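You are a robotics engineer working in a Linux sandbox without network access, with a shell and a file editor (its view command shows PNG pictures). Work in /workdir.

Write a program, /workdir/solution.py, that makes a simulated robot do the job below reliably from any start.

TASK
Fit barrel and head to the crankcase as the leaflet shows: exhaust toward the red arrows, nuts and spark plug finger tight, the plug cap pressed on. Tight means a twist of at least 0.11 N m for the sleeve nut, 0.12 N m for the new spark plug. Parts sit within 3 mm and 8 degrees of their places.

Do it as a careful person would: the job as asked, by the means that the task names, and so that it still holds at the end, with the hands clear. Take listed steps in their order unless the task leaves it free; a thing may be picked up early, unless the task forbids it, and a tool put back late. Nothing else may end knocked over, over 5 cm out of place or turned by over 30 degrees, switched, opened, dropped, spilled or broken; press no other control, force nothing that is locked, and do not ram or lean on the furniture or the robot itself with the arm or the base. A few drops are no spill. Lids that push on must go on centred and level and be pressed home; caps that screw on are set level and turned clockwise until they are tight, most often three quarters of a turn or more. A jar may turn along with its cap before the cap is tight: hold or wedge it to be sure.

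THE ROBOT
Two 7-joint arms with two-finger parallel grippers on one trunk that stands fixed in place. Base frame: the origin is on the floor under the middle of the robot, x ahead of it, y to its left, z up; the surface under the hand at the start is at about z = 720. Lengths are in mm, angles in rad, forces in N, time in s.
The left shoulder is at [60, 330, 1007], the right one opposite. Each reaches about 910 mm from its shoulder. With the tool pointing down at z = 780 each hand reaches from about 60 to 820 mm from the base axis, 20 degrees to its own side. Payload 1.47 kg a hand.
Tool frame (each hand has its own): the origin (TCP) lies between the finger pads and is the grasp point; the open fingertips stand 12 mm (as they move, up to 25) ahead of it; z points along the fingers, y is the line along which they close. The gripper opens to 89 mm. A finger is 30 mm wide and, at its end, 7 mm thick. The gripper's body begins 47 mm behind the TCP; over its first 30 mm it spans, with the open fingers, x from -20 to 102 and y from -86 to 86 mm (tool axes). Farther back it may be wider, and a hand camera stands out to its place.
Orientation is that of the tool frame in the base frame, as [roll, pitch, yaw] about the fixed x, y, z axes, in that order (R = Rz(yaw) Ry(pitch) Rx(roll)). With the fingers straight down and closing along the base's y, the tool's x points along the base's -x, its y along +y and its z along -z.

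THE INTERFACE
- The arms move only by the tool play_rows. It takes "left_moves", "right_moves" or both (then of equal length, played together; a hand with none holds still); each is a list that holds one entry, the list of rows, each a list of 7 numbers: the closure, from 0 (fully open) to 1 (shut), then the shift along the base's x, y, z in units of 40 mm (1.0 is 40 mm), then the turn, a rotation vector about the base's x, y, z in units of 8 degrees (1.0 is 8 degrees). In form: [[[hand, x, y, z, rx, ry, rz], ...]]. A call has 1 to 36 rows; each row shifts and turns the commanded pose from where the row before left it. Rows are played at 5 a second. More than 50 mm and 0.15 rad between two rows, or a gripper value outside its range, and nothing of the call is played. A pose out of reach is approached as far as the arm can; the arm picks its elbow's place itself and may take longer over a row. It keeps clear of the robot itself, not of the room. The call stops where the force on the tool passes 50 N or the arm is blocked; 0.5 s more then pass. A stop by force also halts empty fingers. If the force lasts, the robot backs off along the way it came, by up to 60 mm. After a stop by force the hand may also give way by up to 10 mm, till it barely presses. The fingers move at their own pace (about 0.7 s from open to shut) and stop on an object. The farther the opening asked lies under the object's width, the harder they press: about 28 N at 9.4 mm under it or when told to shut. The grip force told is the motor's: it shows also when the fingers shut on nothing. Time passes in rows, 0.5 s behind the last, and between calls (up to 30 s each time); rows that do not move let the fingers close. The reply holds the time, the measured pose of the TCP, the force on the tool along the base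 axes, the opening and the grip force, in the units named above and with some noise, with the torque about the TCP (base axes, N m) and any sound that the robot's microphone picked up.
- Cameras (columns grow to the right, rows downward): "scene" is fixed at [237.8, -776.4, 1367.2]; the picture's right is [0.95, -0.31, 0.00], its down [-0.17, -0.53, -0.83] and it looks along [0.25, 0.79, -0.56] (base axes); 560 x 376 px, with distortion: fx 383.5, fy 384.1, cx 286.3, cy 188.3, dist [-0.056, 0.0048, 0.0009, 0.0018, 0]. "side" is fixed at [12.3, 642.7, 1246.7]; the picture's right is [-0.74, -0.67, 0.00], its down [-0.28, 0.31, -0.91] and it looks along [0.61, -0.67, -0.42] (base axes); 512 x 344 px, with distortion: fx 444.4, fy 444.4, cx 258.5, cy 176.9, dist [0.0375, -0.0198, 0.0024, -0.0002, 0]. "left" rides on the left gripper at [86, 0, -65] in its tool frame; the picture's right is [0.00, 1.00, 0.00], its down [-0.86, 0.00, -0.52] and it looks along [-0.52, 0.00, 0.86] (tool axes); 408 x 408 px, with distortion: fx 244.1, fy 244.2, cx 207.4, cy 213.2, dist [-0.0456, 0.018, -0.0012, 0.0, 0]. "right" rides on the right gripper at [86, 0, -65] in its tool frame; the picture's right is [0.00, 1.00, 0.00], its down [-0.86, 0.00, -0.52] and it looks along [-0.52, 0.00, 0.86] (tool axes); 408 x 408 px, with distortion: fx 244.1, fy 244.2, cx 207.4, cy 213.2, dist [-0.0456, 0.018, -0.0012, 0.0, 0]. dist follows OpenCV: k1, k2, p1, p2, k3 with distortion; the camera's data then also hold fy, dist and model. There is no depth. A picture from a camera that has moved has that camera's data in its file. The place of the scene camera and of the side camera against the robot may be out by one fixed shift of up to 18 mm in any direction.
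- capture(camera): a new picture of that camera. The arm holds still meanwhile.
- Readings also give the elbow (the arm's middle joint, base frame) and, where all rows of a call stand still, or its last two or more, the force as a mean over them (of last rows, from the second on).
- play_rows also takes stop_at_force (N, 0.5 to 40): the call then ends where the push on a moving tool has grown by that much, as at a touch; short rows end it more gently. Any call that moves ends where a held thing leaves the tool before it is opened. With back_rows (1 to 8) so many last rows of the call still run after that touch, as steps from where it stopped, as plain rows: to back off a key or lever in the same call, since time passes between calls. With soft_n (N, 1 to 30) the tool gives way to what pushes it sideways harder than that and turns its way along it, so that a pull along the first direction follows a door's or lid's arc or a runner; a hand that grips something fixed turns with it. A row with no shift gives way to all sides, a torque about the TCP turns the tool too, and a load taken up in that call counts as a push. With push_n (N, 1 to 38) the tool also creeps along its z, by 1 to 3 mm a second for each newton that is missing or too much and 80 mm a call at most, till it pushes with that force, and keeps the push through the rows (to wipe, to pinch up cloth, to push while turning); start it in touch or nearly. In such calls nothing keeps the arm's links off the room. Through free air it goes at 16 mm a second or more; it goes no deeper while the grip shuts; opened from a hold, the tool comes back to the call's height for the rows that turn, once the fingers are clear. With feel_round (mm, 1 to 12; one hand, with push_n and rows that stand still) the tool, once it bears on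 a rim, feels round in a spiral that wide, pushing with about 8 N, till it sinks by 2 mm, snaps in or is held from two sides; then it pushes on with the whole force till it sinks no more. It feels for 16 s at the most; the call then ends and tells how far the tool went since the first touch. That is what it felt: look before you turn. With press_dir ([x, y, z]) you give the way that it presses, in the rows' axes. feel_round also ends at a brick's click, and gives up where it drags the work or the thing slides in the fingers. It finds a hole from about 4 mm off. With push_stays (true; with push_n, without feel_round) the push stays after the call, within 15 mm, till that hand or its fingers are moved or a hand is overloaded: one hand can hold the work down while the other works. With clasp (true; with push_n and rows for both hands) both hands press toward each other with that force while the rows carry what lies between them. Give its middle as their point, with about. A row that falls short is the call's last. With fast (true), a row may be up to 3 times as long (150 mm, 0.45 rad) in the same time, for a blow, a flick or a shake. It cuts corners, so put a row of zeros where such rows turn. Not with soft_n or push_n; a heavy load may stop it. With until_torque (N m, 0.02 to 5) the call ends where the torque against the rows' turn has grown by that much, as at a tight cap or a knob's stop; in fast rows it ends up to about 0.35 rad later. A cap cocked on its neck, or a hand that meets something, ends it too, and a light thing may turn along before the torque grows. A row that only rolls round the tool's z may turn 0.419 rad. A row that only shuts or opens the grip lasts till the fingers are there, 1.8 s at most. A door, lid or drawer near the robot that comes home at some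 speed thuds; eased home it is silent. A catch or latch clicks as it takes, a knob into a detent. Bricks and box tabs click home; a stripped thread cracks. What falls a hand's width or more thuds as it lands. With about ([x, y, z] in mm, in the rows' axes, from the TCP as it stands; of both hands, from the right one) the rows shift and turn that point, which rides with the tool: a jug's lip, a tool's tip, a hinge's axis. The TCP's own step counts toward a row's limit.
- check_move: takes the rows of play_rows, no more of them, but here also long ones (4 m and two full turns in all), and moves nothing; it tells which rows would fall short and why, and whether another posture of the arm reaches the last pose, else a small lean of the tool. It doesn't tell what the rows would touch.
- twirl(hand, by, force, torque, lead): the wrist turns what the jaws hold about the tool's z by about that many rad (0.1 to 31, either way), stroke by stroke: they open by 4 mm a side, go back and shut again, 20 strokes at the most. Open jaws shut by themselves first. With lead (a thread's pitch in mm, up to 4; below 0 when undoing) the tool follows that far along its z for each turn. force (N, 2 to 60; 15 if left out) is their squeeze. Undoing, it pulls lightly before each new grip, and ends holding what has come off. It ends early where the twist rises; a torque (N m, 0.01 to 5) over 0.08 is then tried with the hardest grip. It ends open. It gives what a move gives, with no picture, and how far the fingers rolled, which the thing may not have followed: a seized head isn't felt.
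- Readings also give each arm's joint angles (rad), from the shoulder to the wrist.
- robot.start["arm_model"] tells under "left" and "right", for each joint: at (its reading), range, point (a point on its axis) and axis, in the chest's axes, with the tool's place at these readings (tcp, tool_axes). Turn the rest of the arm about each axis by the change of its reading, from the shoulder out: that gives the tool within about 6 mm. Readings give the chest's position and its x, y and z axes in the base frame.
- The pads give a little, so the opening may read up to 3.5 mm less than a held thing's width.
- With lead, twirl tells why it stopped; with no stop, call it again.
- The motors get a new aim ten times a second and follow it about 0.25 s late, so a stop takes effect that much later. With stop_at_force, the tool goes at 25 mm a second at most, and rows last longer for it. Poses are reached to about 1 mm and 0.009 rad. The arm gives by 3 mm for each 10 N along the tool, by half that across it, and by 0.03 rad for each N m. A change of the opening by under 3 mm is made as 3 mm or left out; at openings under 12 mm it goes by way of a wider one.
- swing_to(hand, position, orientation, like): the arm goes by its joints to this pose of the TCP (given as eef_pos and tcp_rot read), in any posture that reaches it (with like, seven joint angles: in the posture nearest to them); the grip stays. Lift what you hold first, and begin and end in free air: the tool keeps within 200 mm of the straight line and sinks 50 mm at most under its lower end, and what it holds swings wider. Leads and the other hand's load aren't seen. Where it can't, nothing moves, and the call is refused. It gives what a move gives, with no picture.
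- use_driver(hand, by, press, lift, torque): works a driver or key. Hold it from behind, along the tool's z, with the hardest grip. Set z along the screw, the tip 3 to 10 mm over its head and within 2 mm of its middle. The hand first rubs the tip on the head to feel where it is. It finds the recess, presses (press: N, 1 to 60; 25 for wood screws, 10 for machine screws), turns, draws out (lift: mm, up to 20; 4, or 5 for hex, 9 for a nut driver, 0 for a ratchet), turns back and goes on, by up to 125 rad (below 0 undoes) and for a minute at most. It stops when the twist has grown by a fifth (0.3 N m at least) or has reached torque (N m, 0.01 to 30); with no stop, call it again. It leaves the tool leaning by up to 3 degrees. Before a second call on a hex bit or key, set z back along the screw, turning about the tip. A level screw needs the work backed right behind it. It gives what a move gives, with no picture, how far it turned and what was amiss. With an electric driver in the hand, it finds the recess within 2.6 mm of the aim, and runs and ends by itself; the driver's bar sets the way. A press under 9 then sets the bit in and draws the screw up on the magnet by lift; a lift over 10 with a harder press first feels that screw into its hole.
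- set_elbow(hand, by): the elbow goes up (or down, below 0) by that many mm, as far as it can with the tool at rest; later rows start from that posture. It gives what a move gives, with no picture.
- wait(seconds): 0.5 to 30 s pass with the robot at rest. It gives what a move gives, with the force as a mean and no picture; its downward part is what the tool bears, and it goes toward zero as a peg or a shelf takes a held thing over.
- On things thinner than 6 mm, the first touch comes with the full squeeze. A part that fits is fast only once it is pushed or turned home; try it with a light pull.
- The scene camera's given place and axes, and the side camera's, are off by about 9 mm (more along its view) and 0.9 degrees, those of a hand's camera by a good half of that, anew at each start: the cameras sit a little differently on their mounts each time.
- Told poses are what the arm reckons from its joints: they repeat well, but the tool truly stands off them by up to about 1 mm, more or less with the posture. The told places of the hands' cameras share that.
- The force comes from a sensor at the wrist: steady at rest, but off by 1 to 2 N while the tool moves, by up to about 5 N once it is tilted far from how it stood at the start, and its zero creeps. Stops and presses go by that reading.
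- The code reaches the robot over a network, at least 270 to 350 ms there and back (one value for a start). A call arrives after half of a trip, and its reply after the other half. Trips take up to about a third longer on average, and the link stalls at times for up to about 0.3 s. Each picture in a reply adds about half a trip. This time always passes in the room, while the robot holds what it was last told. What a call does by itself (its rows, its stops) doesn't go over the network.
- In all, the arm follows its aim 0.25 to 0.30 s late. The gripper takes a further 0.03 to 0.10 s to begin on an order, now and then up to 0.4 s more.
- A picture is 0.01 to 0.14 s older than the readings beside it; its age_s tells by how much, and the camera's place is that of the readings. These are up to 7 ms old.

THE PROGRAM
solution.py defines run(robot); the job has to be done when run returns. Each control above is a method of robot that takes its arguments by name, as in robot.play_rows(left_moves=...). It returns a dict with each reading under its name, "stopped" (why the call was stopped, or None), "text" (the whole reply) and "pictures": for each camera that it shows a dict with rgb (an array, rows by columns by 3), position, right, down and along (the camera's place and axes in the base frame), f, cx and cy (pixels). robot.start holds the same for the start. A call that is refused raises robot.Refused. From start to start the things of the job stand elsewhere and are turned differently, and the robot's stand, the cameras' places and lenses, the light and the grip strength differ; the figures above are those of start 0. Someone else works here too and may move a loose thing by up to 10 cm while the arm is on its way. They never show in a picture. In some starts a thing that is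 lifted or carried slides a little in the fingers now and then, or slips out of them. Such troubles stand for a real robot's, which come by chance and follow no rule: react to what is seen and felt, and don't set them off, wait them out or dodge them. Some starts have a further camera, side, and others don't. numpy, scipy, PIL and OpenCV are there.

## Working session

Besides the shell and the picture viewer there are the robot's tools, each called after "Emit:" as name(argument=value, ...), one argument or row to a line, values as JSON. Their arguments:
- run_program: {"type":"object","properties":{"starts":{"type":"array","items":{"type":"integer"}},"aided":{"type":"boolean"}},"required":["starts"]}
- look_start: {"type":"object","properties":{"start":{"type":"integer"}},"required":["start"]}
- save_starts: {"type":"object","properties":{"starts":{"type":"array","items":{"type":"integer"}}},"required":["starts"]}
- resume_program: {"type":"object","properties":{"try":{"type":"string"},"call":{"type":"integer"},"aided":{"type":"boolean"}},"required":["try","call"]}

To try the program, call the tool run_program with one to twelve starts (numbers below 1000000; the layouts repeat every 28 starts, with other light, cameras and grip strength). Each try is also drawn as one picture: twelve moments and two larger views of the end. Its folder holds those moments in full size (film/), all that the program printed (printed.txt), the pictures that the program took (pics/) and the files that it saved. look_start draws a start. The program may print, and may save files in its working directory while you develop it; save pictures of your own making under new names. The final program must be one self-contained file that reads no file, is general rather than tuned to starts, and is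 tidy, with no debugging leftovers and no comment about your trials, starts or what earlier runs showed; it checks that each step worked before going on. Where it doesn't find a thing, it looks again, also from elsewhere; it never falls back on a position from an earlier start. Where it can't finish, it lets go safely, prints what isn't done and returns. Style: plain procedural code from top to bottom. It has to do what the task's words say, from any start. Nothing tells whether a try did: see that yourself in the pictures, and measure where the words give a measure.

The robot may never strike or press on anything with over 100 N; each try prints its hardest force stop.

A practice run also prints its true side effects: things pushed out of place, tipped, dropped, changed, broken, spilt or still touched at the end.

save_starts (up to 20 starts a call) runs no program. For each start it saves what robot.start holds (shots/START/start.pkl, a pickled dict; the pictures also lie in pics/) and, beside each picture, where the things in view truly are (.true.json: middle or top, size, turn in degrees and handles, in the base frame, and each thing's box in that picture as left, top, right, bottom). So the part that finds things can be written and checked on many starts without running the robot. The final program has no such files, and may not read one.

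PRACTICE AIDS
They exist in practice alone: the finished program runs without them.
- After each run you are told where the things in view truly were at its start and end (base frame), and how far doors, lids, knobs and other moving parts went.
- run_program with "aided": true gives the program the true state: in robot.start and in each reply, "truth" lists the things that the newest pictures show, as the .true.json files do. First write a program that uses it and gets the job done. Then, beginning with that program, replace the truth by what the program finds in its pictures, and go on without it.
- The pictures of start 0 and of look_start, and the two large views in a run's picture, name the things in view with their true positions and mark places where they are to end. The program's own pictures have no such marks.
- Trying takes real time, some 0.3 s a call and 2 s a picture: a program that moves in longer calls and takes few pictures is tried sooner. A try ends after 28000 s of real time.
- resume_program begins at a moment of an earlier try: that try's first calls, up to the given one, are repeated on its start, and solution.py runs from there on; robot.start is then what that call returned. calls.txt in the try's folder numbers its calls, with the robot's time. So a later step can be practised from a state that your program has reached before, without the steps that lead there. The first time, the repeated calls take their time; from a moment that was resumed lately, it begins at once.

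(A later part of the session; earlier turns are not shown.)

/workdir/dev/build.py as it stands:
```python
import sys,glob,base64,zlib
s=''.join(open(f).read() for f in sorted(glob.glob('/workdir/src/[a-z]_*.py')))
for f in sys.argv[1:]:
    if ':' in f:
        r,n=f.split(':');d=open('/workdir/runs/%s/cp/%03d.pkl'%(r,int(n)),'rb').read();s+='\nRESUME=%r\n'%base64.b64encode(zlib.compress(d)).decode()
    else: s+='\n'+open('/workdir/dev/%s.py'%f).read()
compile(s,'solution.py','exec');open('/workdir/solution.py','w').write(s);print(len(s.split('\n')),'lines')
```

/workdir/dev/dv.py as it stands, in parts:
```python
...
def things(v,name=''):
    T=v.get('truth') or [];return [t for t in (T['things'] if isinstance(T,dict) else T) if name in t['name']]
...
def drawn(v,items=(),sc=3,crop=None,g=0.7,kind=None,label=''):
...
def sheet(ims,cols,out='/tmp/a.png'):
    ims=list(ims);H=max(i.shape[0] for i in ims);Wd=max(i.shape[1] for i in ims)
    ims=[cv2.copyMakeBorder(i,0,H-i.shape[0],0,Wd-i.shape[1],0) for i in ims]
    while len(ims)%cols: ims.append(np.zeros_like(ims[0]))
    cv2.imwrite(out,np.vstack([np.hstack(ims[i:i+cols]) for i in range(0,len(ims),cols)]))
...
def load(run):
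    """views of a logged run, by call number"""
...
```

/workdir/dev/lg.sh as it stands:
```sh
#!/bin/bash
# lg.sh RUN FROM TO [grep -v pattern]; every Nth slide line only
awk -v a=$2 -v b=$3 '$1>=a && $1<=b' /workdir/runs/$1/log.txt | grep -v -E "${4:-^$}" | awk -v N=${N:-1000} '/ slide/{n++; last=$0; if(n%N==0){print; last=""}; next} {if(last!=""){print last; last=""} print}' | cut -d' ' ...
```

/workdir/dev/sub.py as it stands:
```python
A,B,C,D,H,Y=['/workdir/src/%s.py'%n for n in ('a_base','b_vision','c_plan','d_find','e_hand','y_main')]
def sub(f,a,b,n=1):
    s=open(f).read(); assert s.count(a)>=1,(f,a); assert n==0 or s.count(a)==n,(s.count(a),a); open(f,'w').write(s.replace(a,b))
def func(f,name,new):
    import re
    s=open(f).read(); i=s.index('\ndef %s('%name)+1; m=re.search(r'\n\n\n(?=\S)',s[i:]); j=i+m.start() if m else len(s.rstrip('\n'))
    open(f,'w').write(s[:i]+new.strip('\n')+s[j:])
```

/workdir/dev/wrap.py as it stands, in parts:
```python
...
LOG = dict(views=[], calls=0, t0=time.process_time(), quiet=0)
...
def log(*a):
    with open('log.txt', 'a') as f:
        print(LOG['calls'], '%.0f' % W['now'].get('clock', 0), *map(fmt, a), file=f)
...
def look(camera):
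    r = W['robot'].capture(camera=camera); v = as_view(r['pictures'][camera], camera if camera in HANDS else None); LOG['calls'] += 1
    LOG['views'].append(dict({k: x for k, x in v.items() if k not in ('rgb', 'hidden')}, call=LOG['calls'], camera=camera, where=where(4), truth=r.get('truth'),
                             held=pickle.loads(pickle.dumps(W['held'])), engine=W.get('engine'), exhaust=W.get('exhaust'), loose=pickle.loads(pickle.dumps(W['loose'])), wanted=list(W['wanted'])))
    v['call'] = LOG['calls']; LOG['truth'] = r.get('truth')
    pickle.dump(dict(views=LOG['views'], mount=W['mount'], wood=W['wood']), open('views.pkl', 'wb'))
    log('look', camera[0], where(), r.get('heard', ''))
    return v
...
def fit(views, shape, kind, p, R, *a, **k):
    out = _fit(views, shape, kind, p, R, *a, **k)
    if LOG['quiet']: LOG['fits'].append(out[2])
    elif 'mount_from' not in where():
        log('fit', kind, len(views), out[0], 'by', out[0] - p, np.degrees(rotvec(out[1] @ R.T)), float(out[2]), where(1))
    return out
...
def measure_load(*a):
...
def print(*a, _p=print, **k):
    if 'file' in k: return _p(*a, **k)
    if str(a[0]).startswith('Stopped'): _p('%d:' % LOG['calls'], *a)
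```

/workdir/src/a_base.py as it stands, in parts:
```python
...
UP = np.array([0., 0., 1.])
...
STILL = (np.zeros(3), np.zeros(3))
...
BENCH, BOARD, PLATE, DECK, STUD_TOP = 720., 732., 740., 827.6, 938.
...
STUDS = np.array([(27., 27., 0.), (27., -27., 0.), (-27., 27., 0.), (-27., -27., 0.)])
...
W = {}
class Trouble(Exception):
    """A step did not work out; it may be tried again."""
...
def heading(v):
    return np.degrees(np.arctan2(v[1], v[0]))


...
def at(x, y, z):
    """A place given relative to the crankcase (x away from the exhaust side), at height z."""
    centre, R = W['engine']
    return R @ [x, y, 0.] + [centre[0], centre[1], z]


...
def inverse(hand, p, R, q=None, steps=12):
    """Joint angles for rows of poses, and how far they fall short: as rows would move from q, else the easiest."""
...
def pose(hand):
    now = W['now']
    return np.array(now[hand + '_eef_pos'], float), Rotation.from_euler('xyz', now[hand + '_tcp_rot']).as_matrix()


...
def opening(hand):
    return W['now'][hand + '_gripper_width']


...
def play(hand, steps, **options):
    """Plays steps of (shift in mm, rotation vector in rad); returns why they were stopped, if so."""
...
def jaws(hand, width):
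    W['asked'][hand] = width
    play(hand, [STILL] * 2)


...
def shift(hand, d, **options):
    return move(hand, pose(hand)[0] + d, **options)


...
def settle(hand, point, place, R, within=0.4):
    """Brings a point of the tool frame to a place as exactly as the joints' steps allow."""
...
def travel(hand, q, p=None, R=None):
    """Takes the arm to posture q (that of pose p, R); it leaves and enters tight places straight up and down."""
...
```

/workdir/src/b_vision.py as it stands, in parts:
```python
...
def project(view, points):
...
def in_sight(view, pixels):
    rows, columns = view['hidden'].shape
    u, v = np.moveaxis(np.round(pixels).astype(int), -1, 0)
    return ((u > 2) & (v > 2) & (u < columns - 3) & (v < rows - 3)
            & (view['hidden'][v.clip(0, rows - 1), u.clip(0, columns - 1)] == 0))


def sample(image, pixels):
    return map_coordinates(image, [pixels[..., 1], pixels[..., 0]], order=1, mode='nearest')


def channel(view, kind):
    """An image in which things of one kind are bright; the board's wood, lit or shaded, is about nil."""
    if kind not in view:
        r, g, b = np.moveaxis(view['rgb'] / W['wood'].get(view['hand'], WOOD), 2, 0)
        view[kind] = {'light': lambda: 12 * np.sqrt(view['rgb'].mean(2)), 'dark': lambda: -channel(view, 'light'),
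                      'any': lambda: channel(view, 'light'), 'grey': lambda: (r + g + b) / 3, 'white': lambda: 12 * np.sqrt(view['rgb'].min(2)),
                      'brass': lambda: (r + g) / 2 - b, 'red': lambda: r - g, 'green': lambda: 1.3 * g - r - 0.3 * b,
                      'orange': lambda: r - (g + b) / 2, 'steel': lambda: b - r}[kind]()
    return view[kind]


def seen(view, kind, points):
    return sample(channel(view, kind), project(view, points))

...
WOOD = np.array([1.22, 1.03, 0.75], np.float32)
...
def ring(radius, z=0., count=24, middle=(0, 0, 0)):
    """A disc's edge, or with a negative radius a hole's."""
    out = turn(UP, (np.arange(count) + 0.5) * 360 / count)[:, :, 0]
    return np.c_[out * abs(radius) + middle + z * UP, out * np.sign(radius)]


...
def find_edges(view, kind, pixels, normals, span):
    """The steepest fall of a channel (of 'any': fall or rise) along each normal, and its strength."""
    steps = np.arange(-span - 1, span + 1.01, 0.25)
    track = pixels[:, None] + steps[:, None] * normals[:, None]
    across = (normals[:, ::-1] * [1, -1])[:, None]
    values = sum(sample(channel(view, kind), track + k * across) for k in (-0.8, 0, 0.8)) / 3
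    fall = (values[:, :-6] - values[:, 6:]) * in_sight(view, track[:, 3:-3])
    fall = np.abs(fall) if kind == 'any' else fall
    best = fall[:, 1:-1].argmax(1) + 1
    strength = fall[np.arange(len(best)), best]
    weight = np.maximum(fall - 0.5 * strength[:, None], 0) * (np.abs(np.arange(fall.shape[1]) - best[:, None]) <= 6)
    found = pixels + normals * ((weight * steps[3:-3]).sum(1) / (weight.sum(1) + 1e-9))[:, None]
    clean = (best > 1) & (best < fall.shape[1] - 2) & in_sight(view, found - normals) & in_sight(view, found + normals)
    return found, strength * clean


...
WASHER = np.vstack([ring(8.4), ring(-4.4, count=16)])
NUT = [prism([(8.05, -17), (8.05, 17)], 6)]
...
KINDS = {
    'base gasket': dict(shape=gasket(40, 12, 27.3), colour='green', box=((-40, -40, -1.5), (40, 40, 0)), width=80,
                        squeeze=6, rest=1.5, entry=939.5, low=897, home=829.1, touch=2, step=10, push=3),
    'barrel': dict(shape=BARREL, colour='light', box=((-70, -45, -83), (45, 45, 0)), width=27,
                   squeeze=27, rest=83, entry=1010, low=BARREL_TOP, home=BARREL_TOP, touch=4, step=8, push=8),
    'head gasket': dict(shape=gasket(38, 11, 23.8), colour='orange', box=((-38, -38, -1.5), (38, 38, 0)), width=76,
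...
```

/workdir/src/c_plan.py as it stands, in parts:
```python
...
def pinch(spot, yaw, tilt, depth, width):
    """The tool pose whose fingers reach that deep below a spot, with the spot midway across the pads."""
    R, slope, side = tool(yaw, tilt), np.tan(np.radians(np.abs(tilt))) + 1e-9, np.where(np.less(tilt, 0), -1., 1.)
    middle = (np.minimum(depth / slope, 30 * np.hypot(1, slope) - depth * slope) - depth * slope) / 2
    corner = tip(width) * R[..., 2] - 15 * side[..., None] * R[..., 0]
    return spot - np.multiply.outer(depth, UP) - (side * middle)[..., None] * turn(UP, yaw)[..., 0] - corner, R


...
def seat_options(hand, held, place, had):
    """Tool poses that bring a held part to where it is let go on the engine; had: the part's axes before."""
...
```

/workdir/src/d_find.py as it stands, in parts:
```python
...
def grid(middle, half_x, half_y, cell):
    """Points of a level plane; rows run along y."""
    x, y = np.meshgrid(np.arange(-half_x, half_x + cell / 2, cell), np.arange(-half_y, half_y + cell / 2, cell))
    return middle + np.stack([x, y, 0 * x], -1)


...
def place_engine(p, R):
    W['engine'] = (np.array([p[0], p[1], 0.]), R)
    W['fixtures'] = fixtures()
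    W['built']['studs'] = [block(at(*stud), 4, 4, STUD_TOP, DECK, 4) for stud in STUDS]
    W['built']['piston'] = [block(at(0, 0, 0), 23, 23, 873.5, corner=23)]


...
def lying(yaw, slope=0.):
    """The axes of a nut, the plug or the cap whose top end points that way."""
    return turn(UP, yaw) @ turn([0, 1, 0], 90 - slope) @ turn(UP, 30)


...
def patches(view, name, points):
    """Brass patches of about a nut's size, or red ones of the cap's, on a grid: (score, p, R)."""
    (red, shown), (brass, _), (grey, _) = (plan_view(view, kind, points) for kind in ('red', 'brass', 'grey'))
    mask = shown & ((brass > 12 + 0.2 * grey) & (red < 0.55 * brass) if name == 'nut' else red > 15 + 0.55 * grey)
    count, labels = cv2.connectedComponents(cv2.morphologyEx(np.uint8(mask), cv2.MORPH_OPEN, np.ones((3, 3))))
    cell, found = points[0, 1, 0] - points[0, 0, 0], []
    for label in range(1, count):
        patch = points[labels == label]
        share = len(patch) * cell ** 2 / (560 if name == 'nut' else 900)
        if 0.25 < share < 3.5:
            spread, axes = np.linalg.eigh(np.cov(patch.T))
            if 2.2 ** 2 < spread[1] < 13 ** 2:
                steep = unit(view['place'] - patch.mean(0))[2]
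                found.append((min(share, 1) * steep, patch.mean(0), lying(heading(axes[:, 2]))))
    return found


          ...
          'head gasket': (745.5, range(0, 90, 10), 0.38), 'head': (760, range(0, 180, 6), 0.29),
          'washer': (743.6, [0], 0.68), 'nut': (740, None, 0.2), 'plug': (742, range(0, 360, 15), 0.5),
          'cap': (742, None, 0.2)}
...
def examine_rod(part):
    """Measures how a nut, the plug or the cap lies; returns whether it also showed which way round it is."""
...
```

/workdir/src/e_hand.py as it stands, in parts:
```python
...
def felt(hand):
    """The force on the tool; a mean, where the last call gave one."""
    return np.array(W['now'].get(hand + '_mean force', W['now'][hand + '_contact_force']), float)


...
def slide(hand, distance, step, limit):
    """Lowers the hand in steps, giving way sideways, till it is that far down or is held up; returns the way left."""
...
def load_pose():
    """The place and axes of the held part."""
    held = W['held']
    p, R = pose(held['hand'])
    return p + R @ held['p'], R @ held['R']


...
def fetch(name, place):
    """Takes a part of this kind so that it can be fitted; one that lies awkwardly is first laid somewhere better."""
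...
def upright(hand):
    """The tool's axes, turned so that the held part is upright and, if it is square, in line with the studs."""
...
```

```bash
cd /workdir; W=125 dev/lg.sh 026_start49 582 594 'settle|slide|travel|survey|park|jaws|shows'; grep -h HEARD runs/026_start*/log.txt; W=110 dev/lg.sh 026_start49 775 830 'settle|travel|survey|park'; grep 'load nut' runs/026_start49/log.txt | cut -d' ' -f1,5- | cut -c1-110
```

```text
586 look r look_at<examine_rod 
590 look r look_at<examine_rod 
590 fit brass 2 [596.7 -341.1 743.2] by [0.1 4.3 4.2] [-0.6 -7 -10.9] 0.19 fit_rod
590 fit brass 2 [596.8 -349.5 737.7] by [-0.2 -4.7 1.7] [26.8 -2 2.9] 0.26 fit_rod
590 fit brass 2 [595.4 -343.1 738.7] by [-1.6 1.8 2.7] [-1.7 -3.4 -1.1] 0.24 fit_rod
590 fit brass 2 [593.5 -348.3 749.3] by [-1.9 -1.1 0.3] [8.8 -1.1 -9.3] 0.37 fit_rod
594 look r take 
594 fit brass 1 [595.9 -348 749.3] by [2.4 0.3 0] [0 0 1] 0.19 take
594 TROUBLE the nut is not where it was take
817 1388 HEARD thud
1169 2021 HEARD snap
1225 2187 HEARD snap
783 r [459.5 4.3 972.1] [0.9 -0.3 6.9] -0.09 w16.0/28 slide<feel_on 
784 r [458.5 3.9 971.9] [1.2 0.7 0.4] -0.10 w16.0/28 feel_on<put_on 
795 r [456.8 6.9 970.5] [0.2 2.2 1.4] -0.07 w16.0/28 slide<feel_on 
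796 r [457.1 5.6 974] [0.4 0.4 -1.4] -0.08 w16.0/28 feel_on<put_on 
809 r [454.4 8.9 967.2] [-0.9 2.1 3] -0.10 w16.0/28 slide<put_on 
810 look r measure_load<measure_load<put_on 
810 load nut [463.2 -3 951.2] tilt 0 by [0.1 -0.1 1.2] [0 0 0] 0.41 0.57 TRUE [0.8 0 -0.2] 135
814 r [454 10.9 965.4] [-2.9 3.1 6.1] -0.09 w16.0/28 slide<put_on 
815 look r measure_load<measure_load<put_on 
815 load nut [462.8 -0.9 949.4] tilt 0 by [0 0 0.1] [-0.1 -0.1 0] 0.48 0.72 TRUE [0.2 -0.1 -0.4] 135
816 r [453.9 10.9 965.3] [0.3 0.8 -0.6] -0.09 w25.2/0 jaws<let_go 
817 r [454.8 8.1 982.6] [0.2 0.7 -1.1] -0.08 w25.2/0 let_go 
817 HEARD thud
818 r [454.9 7.8 982.2] [0.2 0.8 -1.1] -0.08 w22.4/0 jaws<screw_in 
825 r [465.8 -3.3 967.6] [0.1 0.5 0] -0.02 w22.4/0 slide<screw_in 
826 r [464.8 -3 966.2] [0.1 0.4 0.2] -0.02 w2.7/0 arc<screw_in 
826 TROUBLE the nut is not in the fingers screw_in
827 r [464.8 -2.9 966.2] [0.3 0.7 0.3] -0.03 w2.7/0 get_clear<recover 
830 r [434.9 267.5 974.9] [0.1 0.6 -0.1] -0.04 w88.7/0 jaws<look_at 
402 [475 -274.9 762.9] tilt 90 by [-0.3 0.5 0] [0.1 0.1 0] 0.74 0.80 TRUE [1 -0.1 0.1] 90
407 [519.1 50.4 969.2] tilt 0 by [-0.2 -0.1 0] [0.1 0.1 0] 0.66 0.68 TRUE [0.9 -0.4 -0.2] 1
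446 [520.2 51.9 947.3] tilt 0 by [0.1 0.1 0] [0 0 0] 0.72 0.76 TRUE [0.8 0.1 -0.3] 0
510 [362.9 -119.3 763.4] tilt 90 by [-0.2 -0.3 0] [-0.1 0 0.1] 0.83 0.83 TRUE [0.1 0.3 -0.4] 90
515 [519.6 -2.8 969.4] tilt 0 by [-0.1 0.1 0] [-0.2 0.1 0] 0.86 0.91 TRUE [-0.6 -0.2 -1.4] 0
532 [519.5 -1.8 947.3] tilt 0 by [0.1 0 -0.1] [-0.2 0.1 0] 0.71 0.80 TRUE [-0.5 -0.2 -0.3] 0
627 [363 -307.4 763.5] tilt 90 by [0.1 -0.3 0] [0.1 -0.1 0.1] 0.84 0.91 TRUE [0 -0.6 -0.5] 90
632 [465.1 51.2 969.1] tilt 0 by [0 0 0] [0 0.1 0] 0.79 0.87 TRUE [-0.1 -0.2 -1.1] 1
677 [465 51.3 947.8] tilt 0 by [0.1 0.1 0] [-0.1 -0.1 0] 0.89 0.91 TRUE [0 -0.3 -0.8] 0
750 [589.9 -350.7 764.9] tilt 55 by [-4.3 -3.7 4.9] [-2.9 3.3 0.2] 0.28 0.69 TRUE [1.1 -0.3 -1.9] 90
755 [464.9 -3.4 969.7] tilt 0 by [-0.1 -0.1 0.1] [0.1 0.1 0] 0.48 0.76 TRUE [2.1 -1.6 -1.7] 144
810 [463.2 -3 951.2] tilt 0 by [0.1 -0.1 1.2] [0 0 0] 0.41 0.57 TRUE [0.8 0 -0.2] 135
815 [462.8 -0.9 949.4] tilt 0 by [0 0 0.1] [-0.1 -0.1 0] 0.48 0.72 TRUE [0.2 -0.1 -0.4] 135
896 [378.1 231 762.8] tilt 90 by [-0.3 0 0] [-0.1 0.1 0] 0.69 0.79 TRUE [0.9 0 0.2] 90
901 [465.9 -2.4 968.8] tilt 0 by [0.1 0.1 -0.1] [0.1 0.1 0] 0.66 0.74 TRUE [0.1 0.4 -0.8] 0
948 [465.7 -1.9 947.6] tilt 0 by [0 -0.1 0.2] [-0.2 -0.1 0] 0.82 0.91 TRUE [0.3 -0.1 -0.6] 1
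```

```bash
cd /workdir; W=125 dev/lg.sh 026_start49 732 750 'settle|slide|travel|survey|park|jaws|shows'; cat > /tmp/t.py <<'EOF'
exec(open('/workdir/dev/dv.py').read())
V=load('026_start49');ims=[]
for c,v in V.items():
    if 585<c<596 or 732<c<756:
        t=min(things(v,'nut'),key=lambda t:np.linalg.norm(t['centre']-v['tool'][0]))
        ims.append(drawn(v,[(NUT,np.array(t['centre']),lying(t['yaw']))][:0] or [(ring(1),np.array(t['centre']),np.eye(3))],sc=2,crop=(60,),label=str(c)))
sheet(ims[:8],8)
EOF
python /tmp/t.py
```

```text
736 look r look_at<examine_rod 
740 look r look_at<examine_rod 
740 fit brass 2 [596 -346.8 742.6] by [0.8 -0.1 3.6] [8.6 -3.3 4.7] 0.18 fit_rod
740 fit brass 2 [598.1 -344.5 736.5] by [2.5 1.7 0.5] [4 8 35.9] 0.39 fit_rod
740 fit brass 2 [594.5 -347.6 739.4] by [-1.1 -1.3 3.4] [-18.4 -39.4 -2] 0.32 fit_rod
740 fit brass 2 [593.8 -346.9 751.3] by [0 1.1 2.3] [-1.3 -8.8 2.6] 0.33 fit_rod
744 look r take 
744 fit brass 1 [595.3 -346.8 736.5] by [-2.8 -2.3 0] [0 0 2.5] 0.51 take
749 r [585.8 -354.6 786.9] [-0.2 0.3 -0.8] -0.03 w16.0/27 take 
750 look r measure_load<measure_load<put_on 
750 load nut [589.9 -350.7 764.9] tilt 55 by [-4.3 -3.7 4.9] [-2.9 3.3 0.2] 0.28 0.69 TRUE [1.1 -0.3 -1.9] 90
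```

View /tmp/a.png

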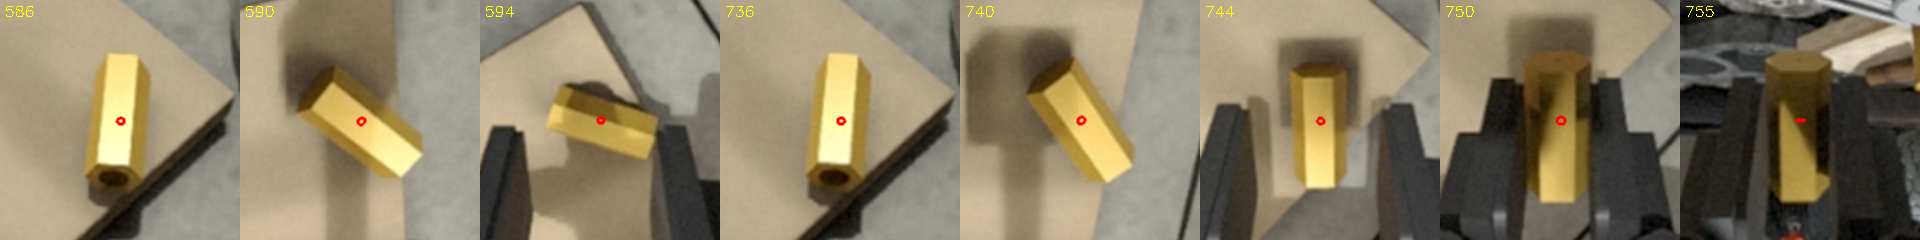

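```bash
cd /workdir; cat > /tmp/t.py <<'EOF'
exec(open('/workdir/dev/dv.py').read())
V=load('026_start49');v=V[586];u,w=project(v,np.array([591,-351,739.])).astype(int)
print(v['rgb'][w,u-20:u+20:3].astype(int).tolist());print(channel(v,'brass')[w,u-20:u+20:3].astype(int),W['wood'])
V=load('026_start29');v=V[793];u,w=project(v,np.array([546,304,754.])).astype(int)
print(v['rgb'][w,u-18:u+18:3].astype(int).tolist());print(channel(v,'brass')[w,u-18:u+18:3].astype(int),W['wood'])
# brightest wood
for s in (29,30,31,32,38,39,40,42,43,49,51,53):
  V=load('026_start%d'%s);o=[]
  for c,v in V.items():
    if v.get('engine') and v['hand']:
        W['engine']=v['engine'];px=project(v,grid(at(-30,0,732),150,370,6));px=px[in_sight(v,px)]
        if len(px)>300:
            col=np.array([sample(v['rgb'][...,k],px) for k in range(3)]).T;n=col/W['wood'][v['hand']];ok=(np.ptp(n,axis=1)<.12*n.mean(1))
            if ok.sum()>50:o.append(np.percentile(col[ok,1],97))
  print(s,int(max(o)),end='; ')
EOF
python /tmp/t.py
```

```text
[[135, 116, 88], [130, 111, 83], [150, 117, 56], [161, 120, 36], [255, 241, 140], [255, 253, 145], [255, 255, 148], [255, 255, 151], [255, 252, 149], [160, 137, 56], [136, 100, 26], [136, 102, 39], [132, 113, 83], [145, 125, 99]]
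[-1  0 47 79 42 41 38 35 36 60 71 55  2 -6] {'left': array([1.18, 1.04, 0.78], dtype=float32), 'right': array([1.19, 1.03, 0.77], dtype=float32)}
[[128, 115, 96], [130, 117, 82], [247, 244, 173], [247, 242, 178], [84, 64, 27], [47, 25, 0], [41, 18, 0], [42, 19, 0], [46, 22, 0], [204, 168, 80], [231, 185, 83], [171, 143, 75]]
[-14   5   0  -7  31  31  25  26  29  64  79  44] {'left': array([1.2 , 1.03, 0.78], dtype=float32), 'right': array([1.22, 1.02, 0.76], dtype=float32)}
29 201; 30 159; 31 141; 32 190; 38 218; 39 179; 40 203; 42 179; 43 188; 49 199; 51 160; 53 162; 
```

```bash
cd /workdir; cat > /tmp/e.py <<'EOF'
exec(open('/workdir/dev/sub.py').read())
func(B,'channel','''
def channel(view, kind):
    """An image in which things of one kind are bright; the board's wood, lit or shaded, is about nil."""
    if kind not in view:
        raw = np.moveaxis(view['rgb'], 2, 0)
        r, g, b = raw / W['wood'].get(view['hand'], WOOD)[:, None, None]
        glint = np.clip(2 * (raw[1] - 220), 0, 50) * np.clip((raw[1] - raw[2] - 30) / 20, 0, 1)
        view[kind] = {'light': lambda: 12 * np.sqrt(raw.mean(0)), 'white': lambda: 12 * np.sqrt(raw.min(0)),
                      'dark': lambda: -channel(view, 'light'), 'grey': lambda: (r + g + b) / 3,
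                      'brass': lambda: (r + g) / 2 - b + glint, 'red': lambda: r - g, 'steel': lambda: b - r,
                      'green': lambda: 1.3 * g - r - 0.3 * b, 'orange': lambda: r - (g + b) / 2}[kind]()
    return view[kind]
''')
sub(B,"""    \"\"\"The steepest fall of a channel (of 'any': fall or rise) along each normal, and its strength.\"\"\"""","""    \"\"\"The steepest fall of a channel along each normal, and its strength.\"\"\"""")
sub(B,"""    fall = np.abs(fall) if kind == 'any' else fall
""","")
sub(D,"""    mask = shown & ((brass > 12 + 0.2 * grey) & (red < 0.55 * brass) if name == 'nut' else red > 15 + 0.55 * grey)
    count, labels = cv2.connectedComponents(cv2.morphologyEx(np.uint8(mask), cv2.MORPH_OPEN, np.ones((3, 3))))
""","""    mask = (brass > np.minimum(12 + 0.2 * grey, 42)) & (red < 0.55 * brass) if name == 'nut' else red > 15 + 0.55 * grey
    mask = cv2.morphologyEx(np.uint8(mask & shown), cv2.MORPH_CLOSE, np.ones((5, 5)))
    count, labels = cv2.connectedComponents(cv2.morphologyEx(mask, cv2.MORPH_OPEN, np.ones((3, 3))))
""")
sub(D,"if 0.25 < share < 3.5","if 0.2 < share < 3.5")
sub(D,"'nut': (740, None, 0.2)","'nut': (740, None, 0.18)")
EOF
python /tmp/e.py; grep -n "'any'" src/*.py; cat > dev/t_rod.py <<'EOF'
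"""replays the examine_rod pictures of aided runs"""
import sys
exec(open('/workdir/dev/dv.py').read())
import builtins
good=0;errs=[]
for d in sorted(sum([glob.glob('/workdir/runs/%s*'%a) for a in sys.argv[1:]],[])):
    V=load(os.path.basename(d));groups=[];prev=False
    for c,v in V.items():
        ex='examine_rod' in v['where']
        if ex and not prev: groups.append([])
        if ex: groups[-1].append(v)
        prev=ex
    for g in groups:
        v=g[0];W['built']={};place_engine(*v['engine']);name=v['wanted'][0]
        part=dict(min([q for q in v['loose'] if q['kind']==name],key=lambda q:np.linalg.norm(q['p']-v['place'])))
        queue=list(g)
        def look_at(*a,**k):
            if not queue: raise Trouble('none')
            return queue.pop(0)
        print=lambda *a,**k:None;scores=[];_fr=globals().setdefault('_fr',fit_rod)
        def fit_rod(*a): scores.append(_fr(*a));return scores[-1]
        try: r=examine_rod(part)
        except Trouble as e: r=str(e)
        print=builtins.print
        t=min(things(g[-1],{'plug':'new spark'}.get(name,name)),key=lambda t:np.linalg.norm(t['centre']-part['p']),default=None)
        if not t: continue
        e=t['centre']-part['p'];tilt=np.degrees(np.arccos(part['R'][2,2]))
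        if r is True and np.linalg.norm(e)<3.5 and abs(tilt-t['tilt'])<8: good+=1;errs.append([*e,scores[-1]])
        else: print(d[-7:],v['call'],name,len(g),r,e,'tilt %.0f/%.0f'%(tilt,t['tilt']),np.round(scores,2))
errs=np.array(errs);print('good',good,np.abs(errs[:,:3]).mean(0),np.sort(errs[:,3])[:6])
EOF
python dev/t_rod.py 026
```

```text
start29 429 nut 1 the nut is not where it was [-17.62  51.61  -1.  ] tilt 90/90 []
start29 445 nut 2 True [-0.35 -0.71  0.  ] tilt 90/90 [0.93]
start29 554 nut 2 False [-0.18 -0.02  0.  ] tilt 90/90 [0.98]
start29 587 nut 2 True [-0.67 -0.51  0.  ] tilt 90/90 [0.94]
start29 670 nut 2 True [ 0.29 -0.98  0.  ] tilt 90/90 [0.86]
start29 759 nut 1 True [ 0.   -0.72  0.12] tilt 180/180 [0.65]
start29 776 nut 1 True [ 0.44  0.83 -0.12] tilt 179/180 [0.73]
start29 793 nut 1 True [-0.56  1.24  0.28] tilt 178/180 [0.65]
start29 810 nut 1 True [0.19 0.45 0.44] tilt 179/180 [0.82]
start29 826 nut 1 True [0.47 0.78 0.2 ] tilt 179/180 [0.71]
start29 844 nut 1 True [0.63 0.06 0.38] tilt 179/180 [0.81]
start29 865 nut 1 True [-0.17 -0.43 -0.36] tilt 179/180 [0.73]
start49 362 nut 2 True [1.26 0.74 0.05] tilt 123/125 [0.93]
start49 386 nut 2 True [-0.06 -0.02  0.  ] tilt 90/90 [1.02]
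start49 494 nut 2 True [ 0.19 -0.16  0.  ] tilt 90/90 [0.95]
start49 586 nut 2 True [ 1.04 -0.01  0.  ] tilt 90/90 [1.]
start49 610 nut 2 True [0.59 0.61 0.  ] tilt 90/90 [1.]
start49 736 nut 2 True [0.86 0.29 0.  ] tilt 90/90 [0.96]
start49 846 nut 2 True [-0.34  0.03  0.  ] tilt 90/90 [1.01]
start49 876 nut 2 True [0.54 0.12 0.  ] tilt 90/90 [0.97]
start49 1067 cap 2 True [ 2.71 -3.48  0.  ] tilt 90/90 [0.92]
start51 433 nut 2 True [-0.18  0.24  0.  ] tilt 90/90 [1.]
start51 542 nut 2 True [0.3  0.21 0.  ] tilt 90/90 [0.92]
start51 572 nut 2 True [0.55 0.26 0.  ] tilt 90/90 [0.93]
start51 696 nut 2 True [-0.18 -0.23  0.  ] tilt 90/90 [0.95]
start53 489 nut 2 True [0.12 0.05 0.  ] tilt 90/90 [0.9]
start53 584 nut 2 True [-1.05  0.15  0.  ] tilt 90/90 [0.97]
start53 678 nut 2 True [ 0.02 -0.35  0.  ] tilt 90/90 [0.86]
start53 706 nut 2 True [ 0.72 -0.44  0.  ] tilt 90/90 [0.96]
start53 899 nut 2 True [-0.39 -0.26  0.  ] tilt 90/90 [0.58]
start53 942 nut 2 True [-0.01 -1.3   0.  ] tilt 90/90 [0.94]
good 6 [0.98 1.29 0.25] [0.63 0.69 0.71 1.   1.06 1.07]
```

```bash
cd /workdir; sed -i 's/if r is True and/if not isinstance(r,str) and/' dev/t_rod.py; for s in 29 49 51 53; do grep -c ' slide<feel_on' runs/026_start$s/log.txt >/dev/null; awk -v s=$s 'BEGIN{printf "%s: ",s} / slide<feel_on/{if(!p)n++;p=1;next} {p=0} / arc<screw_in/{a++} /DONE/{printf "%s %d/%d/%ds ",substr($4,1,2),n,a,$2-t;t=$2;n=0;a=0} END{print ""}' runs/026_start$s/log.txt; done;  for s in 30 31 32 38 39 40 42 43; do awk -v s=$s 'BEGIN{printf "%s: ",s} / slide<feel_on/{if(!p)n++;p=1;next} {p=0} /DONE/{printf "%s %d ",substr($4,1,2),n;n=0} END{print ""}' runs/026_start$s/log.txt; done; W=110 dev/lg.sh 026_start53 905 935 'settle|survey|park|fit' | head -24;  W=100 dev/lg.sh 026_start53 1195 1240 'settle|survey|park|fit|travel'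 | awk 'NR<4||NR%3==0||/HEARD/'
```

```text
29: su 0/0/70s ba 3/0/91s ba 1/0/90s he 1/0/58s he 1/0/113s wa 1/0/55s wa 2/0/70s wa 2/0/65s wa 1/0/64s nu 1/49/266s nu 1/27/263s nu 1/29/185s 
49: su 0/0/56s ba 1/0/64s ba 1/0/90s he 1/0/55s he 1/0/58s wa 1/0/53s wa 1/0/52s wa 2/0/63s wa 1/0/46s nu 4/26/255s nu 1/31/200s nu 4/35/279s nu 9/22/430s pl 1/21/148s ca 1/0/191s 
51: su 0/0/75s ba 1/0/61s ba 1/0/85s he 1/0/55s he 1/0/57s wa 1/0/53s wa 2/0/60s wa 4/0/90s wa 3/0/70s nu 1/21/212s nu 1/29/297s nu 1/37/259s 
53: su 0/0/58s ba 1/0/60s ba 1/0/133s he 1/0/57s he 1/0/97s wa 4/0/95s wa 3/0/86s wa 3/0/85s wa 2/0/67s nu 2/19/192s nu 1/30/214s nu 14/29/385s nu 1/29/289s pl 1/16/201s ca 1/0/187s 
30: su 0 ba 3 ba 1 he 1 he 1 wa 1 wa 1 wa 1 
31: su 0 ba 1 ba 1 he 1 he 1 
32: su 0 ba 65 ba 1 he 1 he 1 
38: su 0 ba 3 ba 1 he 1 he 1 wa 14 wa 2 
39: su 0 ba 1 ba 1 he 1 he 1 wa 1 wa 1 wa 1 
40: su 0 ba 8 ba 1 he 1 he 1 wa 1 
42: su 0 ba 3 ba 3 he 1 he 2 
43: su 0 ba 14 ba 1 he 1 he 1 
905 look r take 
912 r [552.5 -375.8 749] [0.5 -2.5 3] 0.06 w42.8/0 slide<take 
913 r [551.6 -375.8 748.8] [-1 -2.2 3.5] 0.05 w33.9/28 jaws<take 
914 r [552.9 -373.4 773.4] [0.7 0.1 0] -0.03 w33.9/28 take 
915 r [552.9 -373.9 789.6] [0.3 0.1 -0.1] -0.01 w33.9/27 travel<lay_down 
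915 TROUBLE no free way for the right arm travel<lay_down
916 r [552.9 -373.9 789.2] [0.3 0.2 0.1] 0.00 w33.9/28 get_clear<recover 
916 TROUBLE no free way for the right arm travel<lay_down<recover<recover
917 r [552.9 -373.9 789.2] [0.3 0.1 0] -0.01 w33.9/28 get_clear<recover 
918 r [551.4 116.4 996.3] [0.3 -0.1 0] 0.01 w33.9/28 travel<lay_down 
919 r [382.5 183.8 789.9] [0.7 -0.2 -0.1] 0.02 w33.9/28 travel<lay_down 
923 r [382.1 184.7 761] [0 -1.4 4.7] 0.00 w33.9/28 slide<lay_down 
924 r [381.8 184.5 761] [0.3 -0.1 0.7] 0.01 w43.7/0 jaws<let_go 
925 r [381.8 184.4 789.2] [0.4 -0.1 0.3] 0.00 w43.7/0 let_go<lay_down 
926 r [397.1 287 967.5] [0.6 0.3 0.2] -0.01 w43.7/0 travel<look_at 
927 r [396.8 287.1 967.3] [0.5 0.2 0.3] -0.02 w88.8/0 jaws<look_at 
929 r [574.7 89.8 948.6] [0.1 0.5 0.2] -0.02 w88.8/0 travel<look_at 
931 r [574.7 90.4 956] [0.4 0.1 -0.2] 0.00 w88.8/0 travel<look_at 
932 r [541.2 -42.8 995.4] [0.1 -0.1 -0.3] 0.01 w88.8/0 travel<look_at 
933 r [526.8 -76.1 985.1] [0.7 0.1 0.1] 0.01 w88.8/0 travel<look_at 
934 r [527.6 -75.9 969.1] [0.4 0.1 0.4] 0.01 w88.8/0 travel<look_at 
1209 r [484.8 40.8 1007.4] [0.1 -0.3 0.5] 0.01 w19.6/28 slide<put_on 
1210 look r measure_load<measure_load<put_on 
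1210 load cap [494.3 24.5 991.4] tilt 0 by [0 0 0.3] [-0.1 0 0] 0.77 0.85 TRUE [-0.3 -0.5 1.6] 0
1213 r [484.5 40.8 1005.3] [0.1 -0.1 0.5] 0.02 w19.6/28 press 
1216 r [484.6 41 1005.1] [-0.1 -0.6 4.8] 0.00 w19.6/28 press 
1219 r [484.7 41.3 1005.2] [-0.8 -0.8 8] 0.01 w19.6/28 press 
1222 r [484.5 41.2 1005.1] [-0.2 0.1 10.6] 0.01 w19.6/28 press 
1225 r [484.4 41.6 1004] [-2.3 -1.3 14.6] -0.06 w19.6/28 press 
1225 HEARD snap
1227 r [484.4 41.6 1004] [-1.4 -0.2 11.2] -0.08 w19.6/28 press 
1230 r [484.5 41.5 1004] [-0.2 0.3 4.6] -0.04 w19.6/28 press 
1233 r [484.5 40.3 1044.4] [0.6 -0.1 0.3] -0.03 w28.8/0 let_go 
1238 DONE cap cpu 95
```

```bash
cd /workdir; cat > dev/x1.py <<'EOF'
def do_job():
    place=at(*STUDS[3]);KINDS['washer']['squeeze']=16.8
    fetch('washer',place);held=W['held'];hand=held['hand'];measure_load()
    s=seat_options(hand,held,place,held['had'])
    if not s:
        KINDS['washer']['low']=938;s=seat_options(hand,held,place,held['had'])
    travel(hand,s[0]['q'],s[0]['p'],s[0]['R']);measure_load();R=upright(hand)
    centre=np.array([615.4,-53.5,942.1])
    def up():
        shift(hand,(945-load_pose()[0][2])*UP,step=4);v=look(hand);T=LOG['truth'];T=T['things'] if isinstance(T,dict) else T
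        t=min([t for t in T if 'washer' in t['name']],key=lambda t:np.linalg.norm(t['centre']-load_pose()[0]));return t['centre']-load_pose()[0],t['tilt']
    for off in ((1.2,0),(0,-1.2),(-1,1),(2,0.5),(0,2.2)):
        settle(hand,held['p'],centre+[*off,0],R);left=slide(hand,6,0.8,6)
        log('RES poke',off,load_pose()[0],felt(hand),float(left),*up())
    for off,f in (((1.5,0),3),((0,-2),3),((-2,2),3),((3,1),3),((0,3.5),3),((-2,-1),6)):
        settle(hand,held['p'],centre+[*off,0],R);t=W['now']['clock']
        play(hand,[STILL]*2,push_n=f,feel_round=4,press_dir=[0,0,-1]);text=W['now']['text']
        log('RES feel',off,'%.0fs'%(W['now']['clock']-t),load_pose()[0],felt(hand),W['now']['stopped'],*up());log('TEXT',text.replace('\n',' | '))
    shift(hand,20*UP);spot=at(-100,-90,BOARD)
    p,Rt=pinch(spot+1.6*UP,0,0,1,16.8);Rt=R;p=spot+1.6*UP-Rt@held['p']
    travel(hand,inverse(hand,(p+25*UP)[None],Rt[None])[0][0],p+25*UP,Rt);slide(hand,30,30,3);p=pose(hand)[0];W['held']=None;jaws(hand,28);shift(hand,20*UP)
    for force,tilt in ((2,0),(5,0),(10,0),(4,10)):
        v=look(hand);q,_,sc=fit([v],WASHER,'steel',spot+1.6*UP,np.eye(3),(6,6,0,0,0,0),(12,8,5,3,2));spot=q*[1,1,0]+BOARD*UP
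        g,Rg=pinch(q,heading(R[:,0]),tilt,1,16.8);settle(hand,np.zeros(3),g+6*UP,Rg);slide(hand,4,2,3);slide(hand,12,0.8,force);z=pose(hand)[0]-g;f=felt(hand)
        jaws(hand,8);w=opening(hand);f2=felt(hand);shift(hand,15*UP,step=4);v=look(hand);T=LOG['truth'];T=T['things'] if isinstance(T,dict) else T
        t=min([t for t in T if 'washer' in t['name']],key=lambda t:np.linalg.norm(t['centre']-q))
        log('RES flat',force,tilt,float(sc),z,f,w,f2,opening(hand),np.array(t['centre']),t['tilt'])
        if opening(hand)>12: slide(hand,20,2,2)
        jaws(hand,28);shift(hand,20*UP)
def finish(): pass
EOF
python dev/build.py wrap x1 026_start39:324
```

```text
1866 lines
```

Emit:
resume_program(
  try="026_start39",
  call=324,
  aided=true,
)

```text
start 39: the program ran to its end; ended at 729 s after 147 calls; force stops 1, the hardest at 60 N; side effects: te head is still touched; te washer2 is still touched; picture: runs/027_start39/film.png
truly, at the start (base frame, mm): base gasket middle [713.0, 160.0, 745.0], turned -90.0 degrees; cylinder barrel middle [565.0, 153.0, 773.0], turned -108.0 degrees; head gasket middle [713.0, 275.0, 745.0], turned -90.0 degrees; finned head middle [550.0, 327.0, 751.0], turned 121.0 degrees; washer middle [713.0, -185.0, 743.0], turned -90.0 degrees; washer middle [713.0, -235.0, 743.0], turned -90.0 degrees; washer middle [713.0, -285.0, 743.0], turned -90.0 degrees; washer middle [713.0, -335.0, 743.0], turned -90.0 degrees; sleeve nut middle [506.0, -211.0, 739.0], turned -131.0 degrees; sleeve nut middle [716.0, -373.0, 739.0], turned 179.0 degrees; sleeve nut middle [572.0, -147.0, 739.0], turned 3.0 degrees; sleeve nut middle [611.0, -181.0, 739.0], turned -35.0 degrees; new spark plug middle [539.0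, -37.0, 744.0], turned -131.0 degrees; plug cap middle [614.0, -351.0, 742.0], turned -140.0 degrees
truly, at the end (base frame, mm): base gasket middle [643.0, -25.0, 829.0], turned -90.0 degrees; cylinder barrel middle [630.0, -25.0, 860.0], turned -90.0 degrees; head gasket middle [643.0, -26.0, 902.0], turned -89.0 degrees; finned head middle [643.0, -26.0, 922.0], turned 90.0 degrees; washer middle [670.0, -52.0, 918.0], turned -15.0 degrees; washer middle [561.0, -106.0, 825.0], turned -1.0 degrees; washer middle [616.0, 2.0, 918.0], turned -110.0 degrees; sleeve nut middle [506.0, -211.0, 739.0], turned -112.0 degrees; sleeve nut middle [714.0, -374.0, 739.0], turned -3.0 degrees; sleeve nut middle [572.0, -147.0, 739.0], turned -2.0 degrees; sleeve nut middle [611.0, -181.0, 739.0], turned -33.0 degrees; new spark plug middle [538.0, -37.0, 743.0], turned -129.0 degrees; plug cap middle [612.0, -353.0, 742.0], turned -153.0 degrees; crankcase middle [643.0, -25.0, 835.0], turned -90.0 degrees; engine board middle [613.0, -25.0, 734.0], turned -90.0 degrees; hammer middle [935.0, -227.0, 861.0], turned -93.0 degrees
471: Stopped the right hand did not get where it was sent (stopped in row 6 (right hand): the force on the tool passed its limit at 60 N (the readings are from after the stop); the commanded pose is now the measured one)
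```

```bash
cd /workdir; grep -E 'RES|TEXT' runs/027_start39/log.txt | cut -d' ' -f3- | awk '/TEXT/{n++; if(n>2){sub(/.*feel/,"feel"); print substr($0,1,200)} else print substr($0,1,900); next} {print substr($0,1,160)}'; tail -12 runs/027_start39/log.txt | cut -c1-130
```

```text
RES poke (1.2, 0) [615.2 -53.5 934.7] [-1.9 -0.6 2.4] -1.30 [1.2 1.5 -0.3] 11
RES poke (0, -1.2) [615.1 -53.8 934.8] [-2.4 0.8 1.8] -0.70 [1.6 1.4 0.4] 11
RES poke (-1, 1) [614.5 -52.9 936.2] [-0.3 -0.9 0.7] -0.10 [0.5 1.6 -0.2] 12
RES poke (2, 0.5) [617.3 -52.2 937.7] [-1.8 0.5 7.3] 1.40 [1.4 1.1 0.1] 21
RES poke (0, 2.2) [616.3 -52.5 937.1] [-1.8 -2.5 6.6] 0.90 [1.1 1 0] 22
RES feel (1.5, 0) 7s [615.2 -53.4 935.2] [-1.4 -0.4 3.3] stopped in row 2 (right hand): it sank and bears again, or is held from two sides; the commanded pose i
TEXT clock: 656.4 | left_eef_pos: [250.4, 560.5, 1097.4] | left_tcp_rot: [3.138, 0.0, 0.698] | left_contact_force: [0.1, -0.4, -0.9] | left_mean force: [0.24, -0.31, -0.82] | left_wrist_torque: [0.06, 0.02, -0.01] | left_gripper_width: 88.7 | left_grip_force: 0.2 | left_joint angles: [-0.504, -0.627, -0.257, 2.201, -0.147, 1.552, -0.012] | left_elbow: [-60.9, 279.0, 1274.2] | right_eef_pos: [615.6, -53.4, 956.3] | right_tcp_rot: [-3.138, 0.01, 0.524] | right_contact_force: [-0.5, -0.2, 2.0] | right_mean force: [-1.39, -0.37, 3.33] | right_wrist_torque: [0.07, -0.06, 0.02] | right_gripper_width: 16.7 | right_grip_force: 27.5 | right_joint angles: [0.606, 0.555, -0.204, 1.321, 0.113, 1.288, -0.126] | right_elbow: [229.2, -225.9, 1229.1] | right joints allow a turn about the tool's z of: [3.491, -3.142] | the right tool went since the first touch: [-2.1, -0.3, -2.8] | chest position: [0.2, 
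RES feel (0, -2) 8s [615.1 -53.4 934.7] [-0.6 -0.2 3.5] stopped in row 2 (right hand): it sank and bears again, or is held from two sides; the commanded pose is
TEXT clock: 667.3 | left_eef_pos: [250.5, 560.5, 1097.4] | left_tcp_rot: [3.138, 0.0, 0.698] | left_contact_force: [0.3, -0.3, -0.9] | left_mean force: [0.24, -0.25, -0.88] | left_wrist_torque: [0.05, 0.05, 0.0] | left_gripper_width: 88.7 | left_grip_force: 0.0 | left_joint angles: [-0.504, -0.627, -0.257, 2.201, -0.147, 1.552, -0.012] | left_elbow: [-60.9, 279.0, 1274.2] | right_eef_pos: [615.2, -53.7, 955.8] | right_tcp_rot: [-3.136, -0.01, 0.525] | right_contact_force: [-0.1, -0.1, 1.6] | right_mean force: [-0.64, -0.19, 3.48] | right_wrist_torque: [0.11, -0.05, 0.02] | right_gripper_width: 16.7 | right_grip_force: 27.9 | right_joint angles: [0.602, 0.531, -0.197, 1.363, 0.112, 1.248, -0.129] | right_elbow: [224.9, -229.0, 1233.9] | right joints allow a turn about the tool's z of: [3.491, -3.142] | the right tool went since the first touch: [-1.2, 1.2, -5.4] | chest position: [0.2, -0
RES feel (-2, 2) 4s [614.8 -53 935.1] [0 -1 3.1] stopped in row 2 (right hand): it sank and bears again, or is held from two sides; the commanded pose is now th
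TEXT clock: 677.9 | left_eef_pos: [250.5, 560.5, 1097.4] | left_tcp_rot: [3.138, 0.0, 0.698] | left_contact_force: [-0.1, -0.1, -0.9] | left_mean force: [0.0, -0.23, -0.84] | left_wrist_torque: [0.01,
RES feel (3, 1) 12s [615.1 -53.4 935] [-0.8 0.2 3.7] stopped in row 2 (right hand): it sank and bears again, or is held from two sides; the commanded pose is no
TEXT clock: 693.5 | left_eef_pos: [250.5, 560.6, 1097.4] | left_tcp_rot: [3.138, 0.0, 0.698] | left_contact_force: [-0.3, -0.2, -1.0] | left_mean force: [-0.09, -0.25, -0.88] | left_wrist_torque: [0.0
RES feel (0, 3.5) 7s [614.8 -53.1 934.9] [-0.6 -1.4 3.4] stopped in row 2 (right hand): it sank and bears again, or is held from two sides; the commanded pose i
TEXT clock: 711.2 | left_eef_pos: [250.5, 560.5, 1097.4] | left_tcp_rot: [3.138, 0.0, 0.698] | left_contact_force: [-0.1, -0.1, -1.0] | left_mean force: [-0.09, -0.18, -1.03] | left_wrist_torque: [0.0
RES feel (-2, -1) 3s [615.1 -53.2 934.5] [0 -0.3 4.5] stopped in row 2 (right hand): it sank and bears again, or is held from two sides; the commanded pose is n
TEXT clock: 720.7 | left_eef_pos: [250.5, 560.5, 1097.4] | left_tcp_rot: [3.138, 0.0, 0.698] | left_contact_force: [0.2, -0.5, -1.2] | left_mean force: [-0.05, -0.12, -1.0] | left_wrist_torque: [0.08,
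463 716 . r [613.1 -53.7 963.3] [0 -0.5 0.5] 0.02 w16.7/28 settle 
464 718 . r [613.5 -54.6 963.5] [-0.4 -0.8 0.3] 0.00 w16.7/28 settle 
465 721 . r [615.2 -53.6 955.6] [0 -0.3 4.5] 0.01 w16.7/28 run<<module>  row 2 : it sank and bears again, or is held from two side
466 722 . r [616.1 -53.8 965.8] [-0.9 -0.8 0.5] 0.00 w16.7/28 up 
467 722 look r up 
467 722 RES feel (-2, -1) 3s [615.1 -53.2 934.5] [0 -0.3 4.5] stopped in row 2 (right hand): it sank and bears again, or is held f
467 722 TEXT clock: 720.7 | left_eef_pos: [250.5, 560.5, 1097.4] | left_tcp_rot: [3.138, 0.0, 0.698] | left_contact_force: [0.2, -
468 724 . r [615.2 -54 986.1] [-0.6 -0.7 0.9] 0.01 w16.7/27 run<<module> 
469 725 . r [599.2 -151.9 989.3] [-0.7 -0.4 0.6] 0.01 w16.7/28 travel 
470 727 . r [544 -116 861.5] [1 -0.7 3.2] -0.05 w16.7/28 travel 
471 729 . r [556.7 -109.4 843.7] [-2.2 -1.9 6.5] 0.06 w16.7/28 travel  row 6 : the force on the tool passed its limit at 60 N (the
471 729 TROUBLE the right hand did not get where it was sent (stopped in row 6 (right hand): the force on the tool passed its limi
```

```bash
cd /workdir; grep -E 'RES feel' runs/027_start39/log.txt | sed 's/.*measured one//'; grep TEXT runs/027_start39/log.txt | sed 's/.*first touch/first touch/' | cut -c1-34; grep -E 'load washer' runs/027_start39/log.txt | cut -c1-120;  cat > /tmp/t.py <<'EOF'
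exec(open('/workdir/dev/dv.py').read())
V=load('027_start39');ims=[]
for c,v in V.items():
    if v['held']:
        p,R=v['tool'];ims.append(drawn(v,[(ring(.3),p+R@v['held']['p'],np.eye(3))],sc=3,crop=(38,),label=str(c)))
sheet([ims[k] for k in (1,2,4,5,7,8,10,12)],8)
EOF
python /tmp/t.py
```

```text
 [1 1.5 0.3] 22
 [1.3 0.8 0.1] 19
 [1.4 1.5 -0.1] 19
 [0.6 0.6 0.6] 22
 [1.3 1.2 0.9] 22
 [1 0.4 1.3] 11
first touch: [-2.1, -0.3, -2.8] | 
first touch: [-1.2, 1.2, -5.4] | c
first touch: [1.2, -1.1, -5.3] | c
first touch: [-3.1, -1.2, -2.9] | 
first touch: [-1.1, -2.4, -3.4] | 
first touch: [0.6, 1.0, -5.5] | ch
337 528 load washer [712.4 -283.2 767.2] tilt 0 by [0.1 0.1 0] [-0.1 0 0] 0.74 0.80 TRUE [0.6 -0.8 -1.2] 0
342 535 load washer [615.8 -52.8 952.6] tilt 0 by [0 0 0] [0 0 0] 0.43 0.60 TRUE [1.2 0.8 -0.6] 0
```

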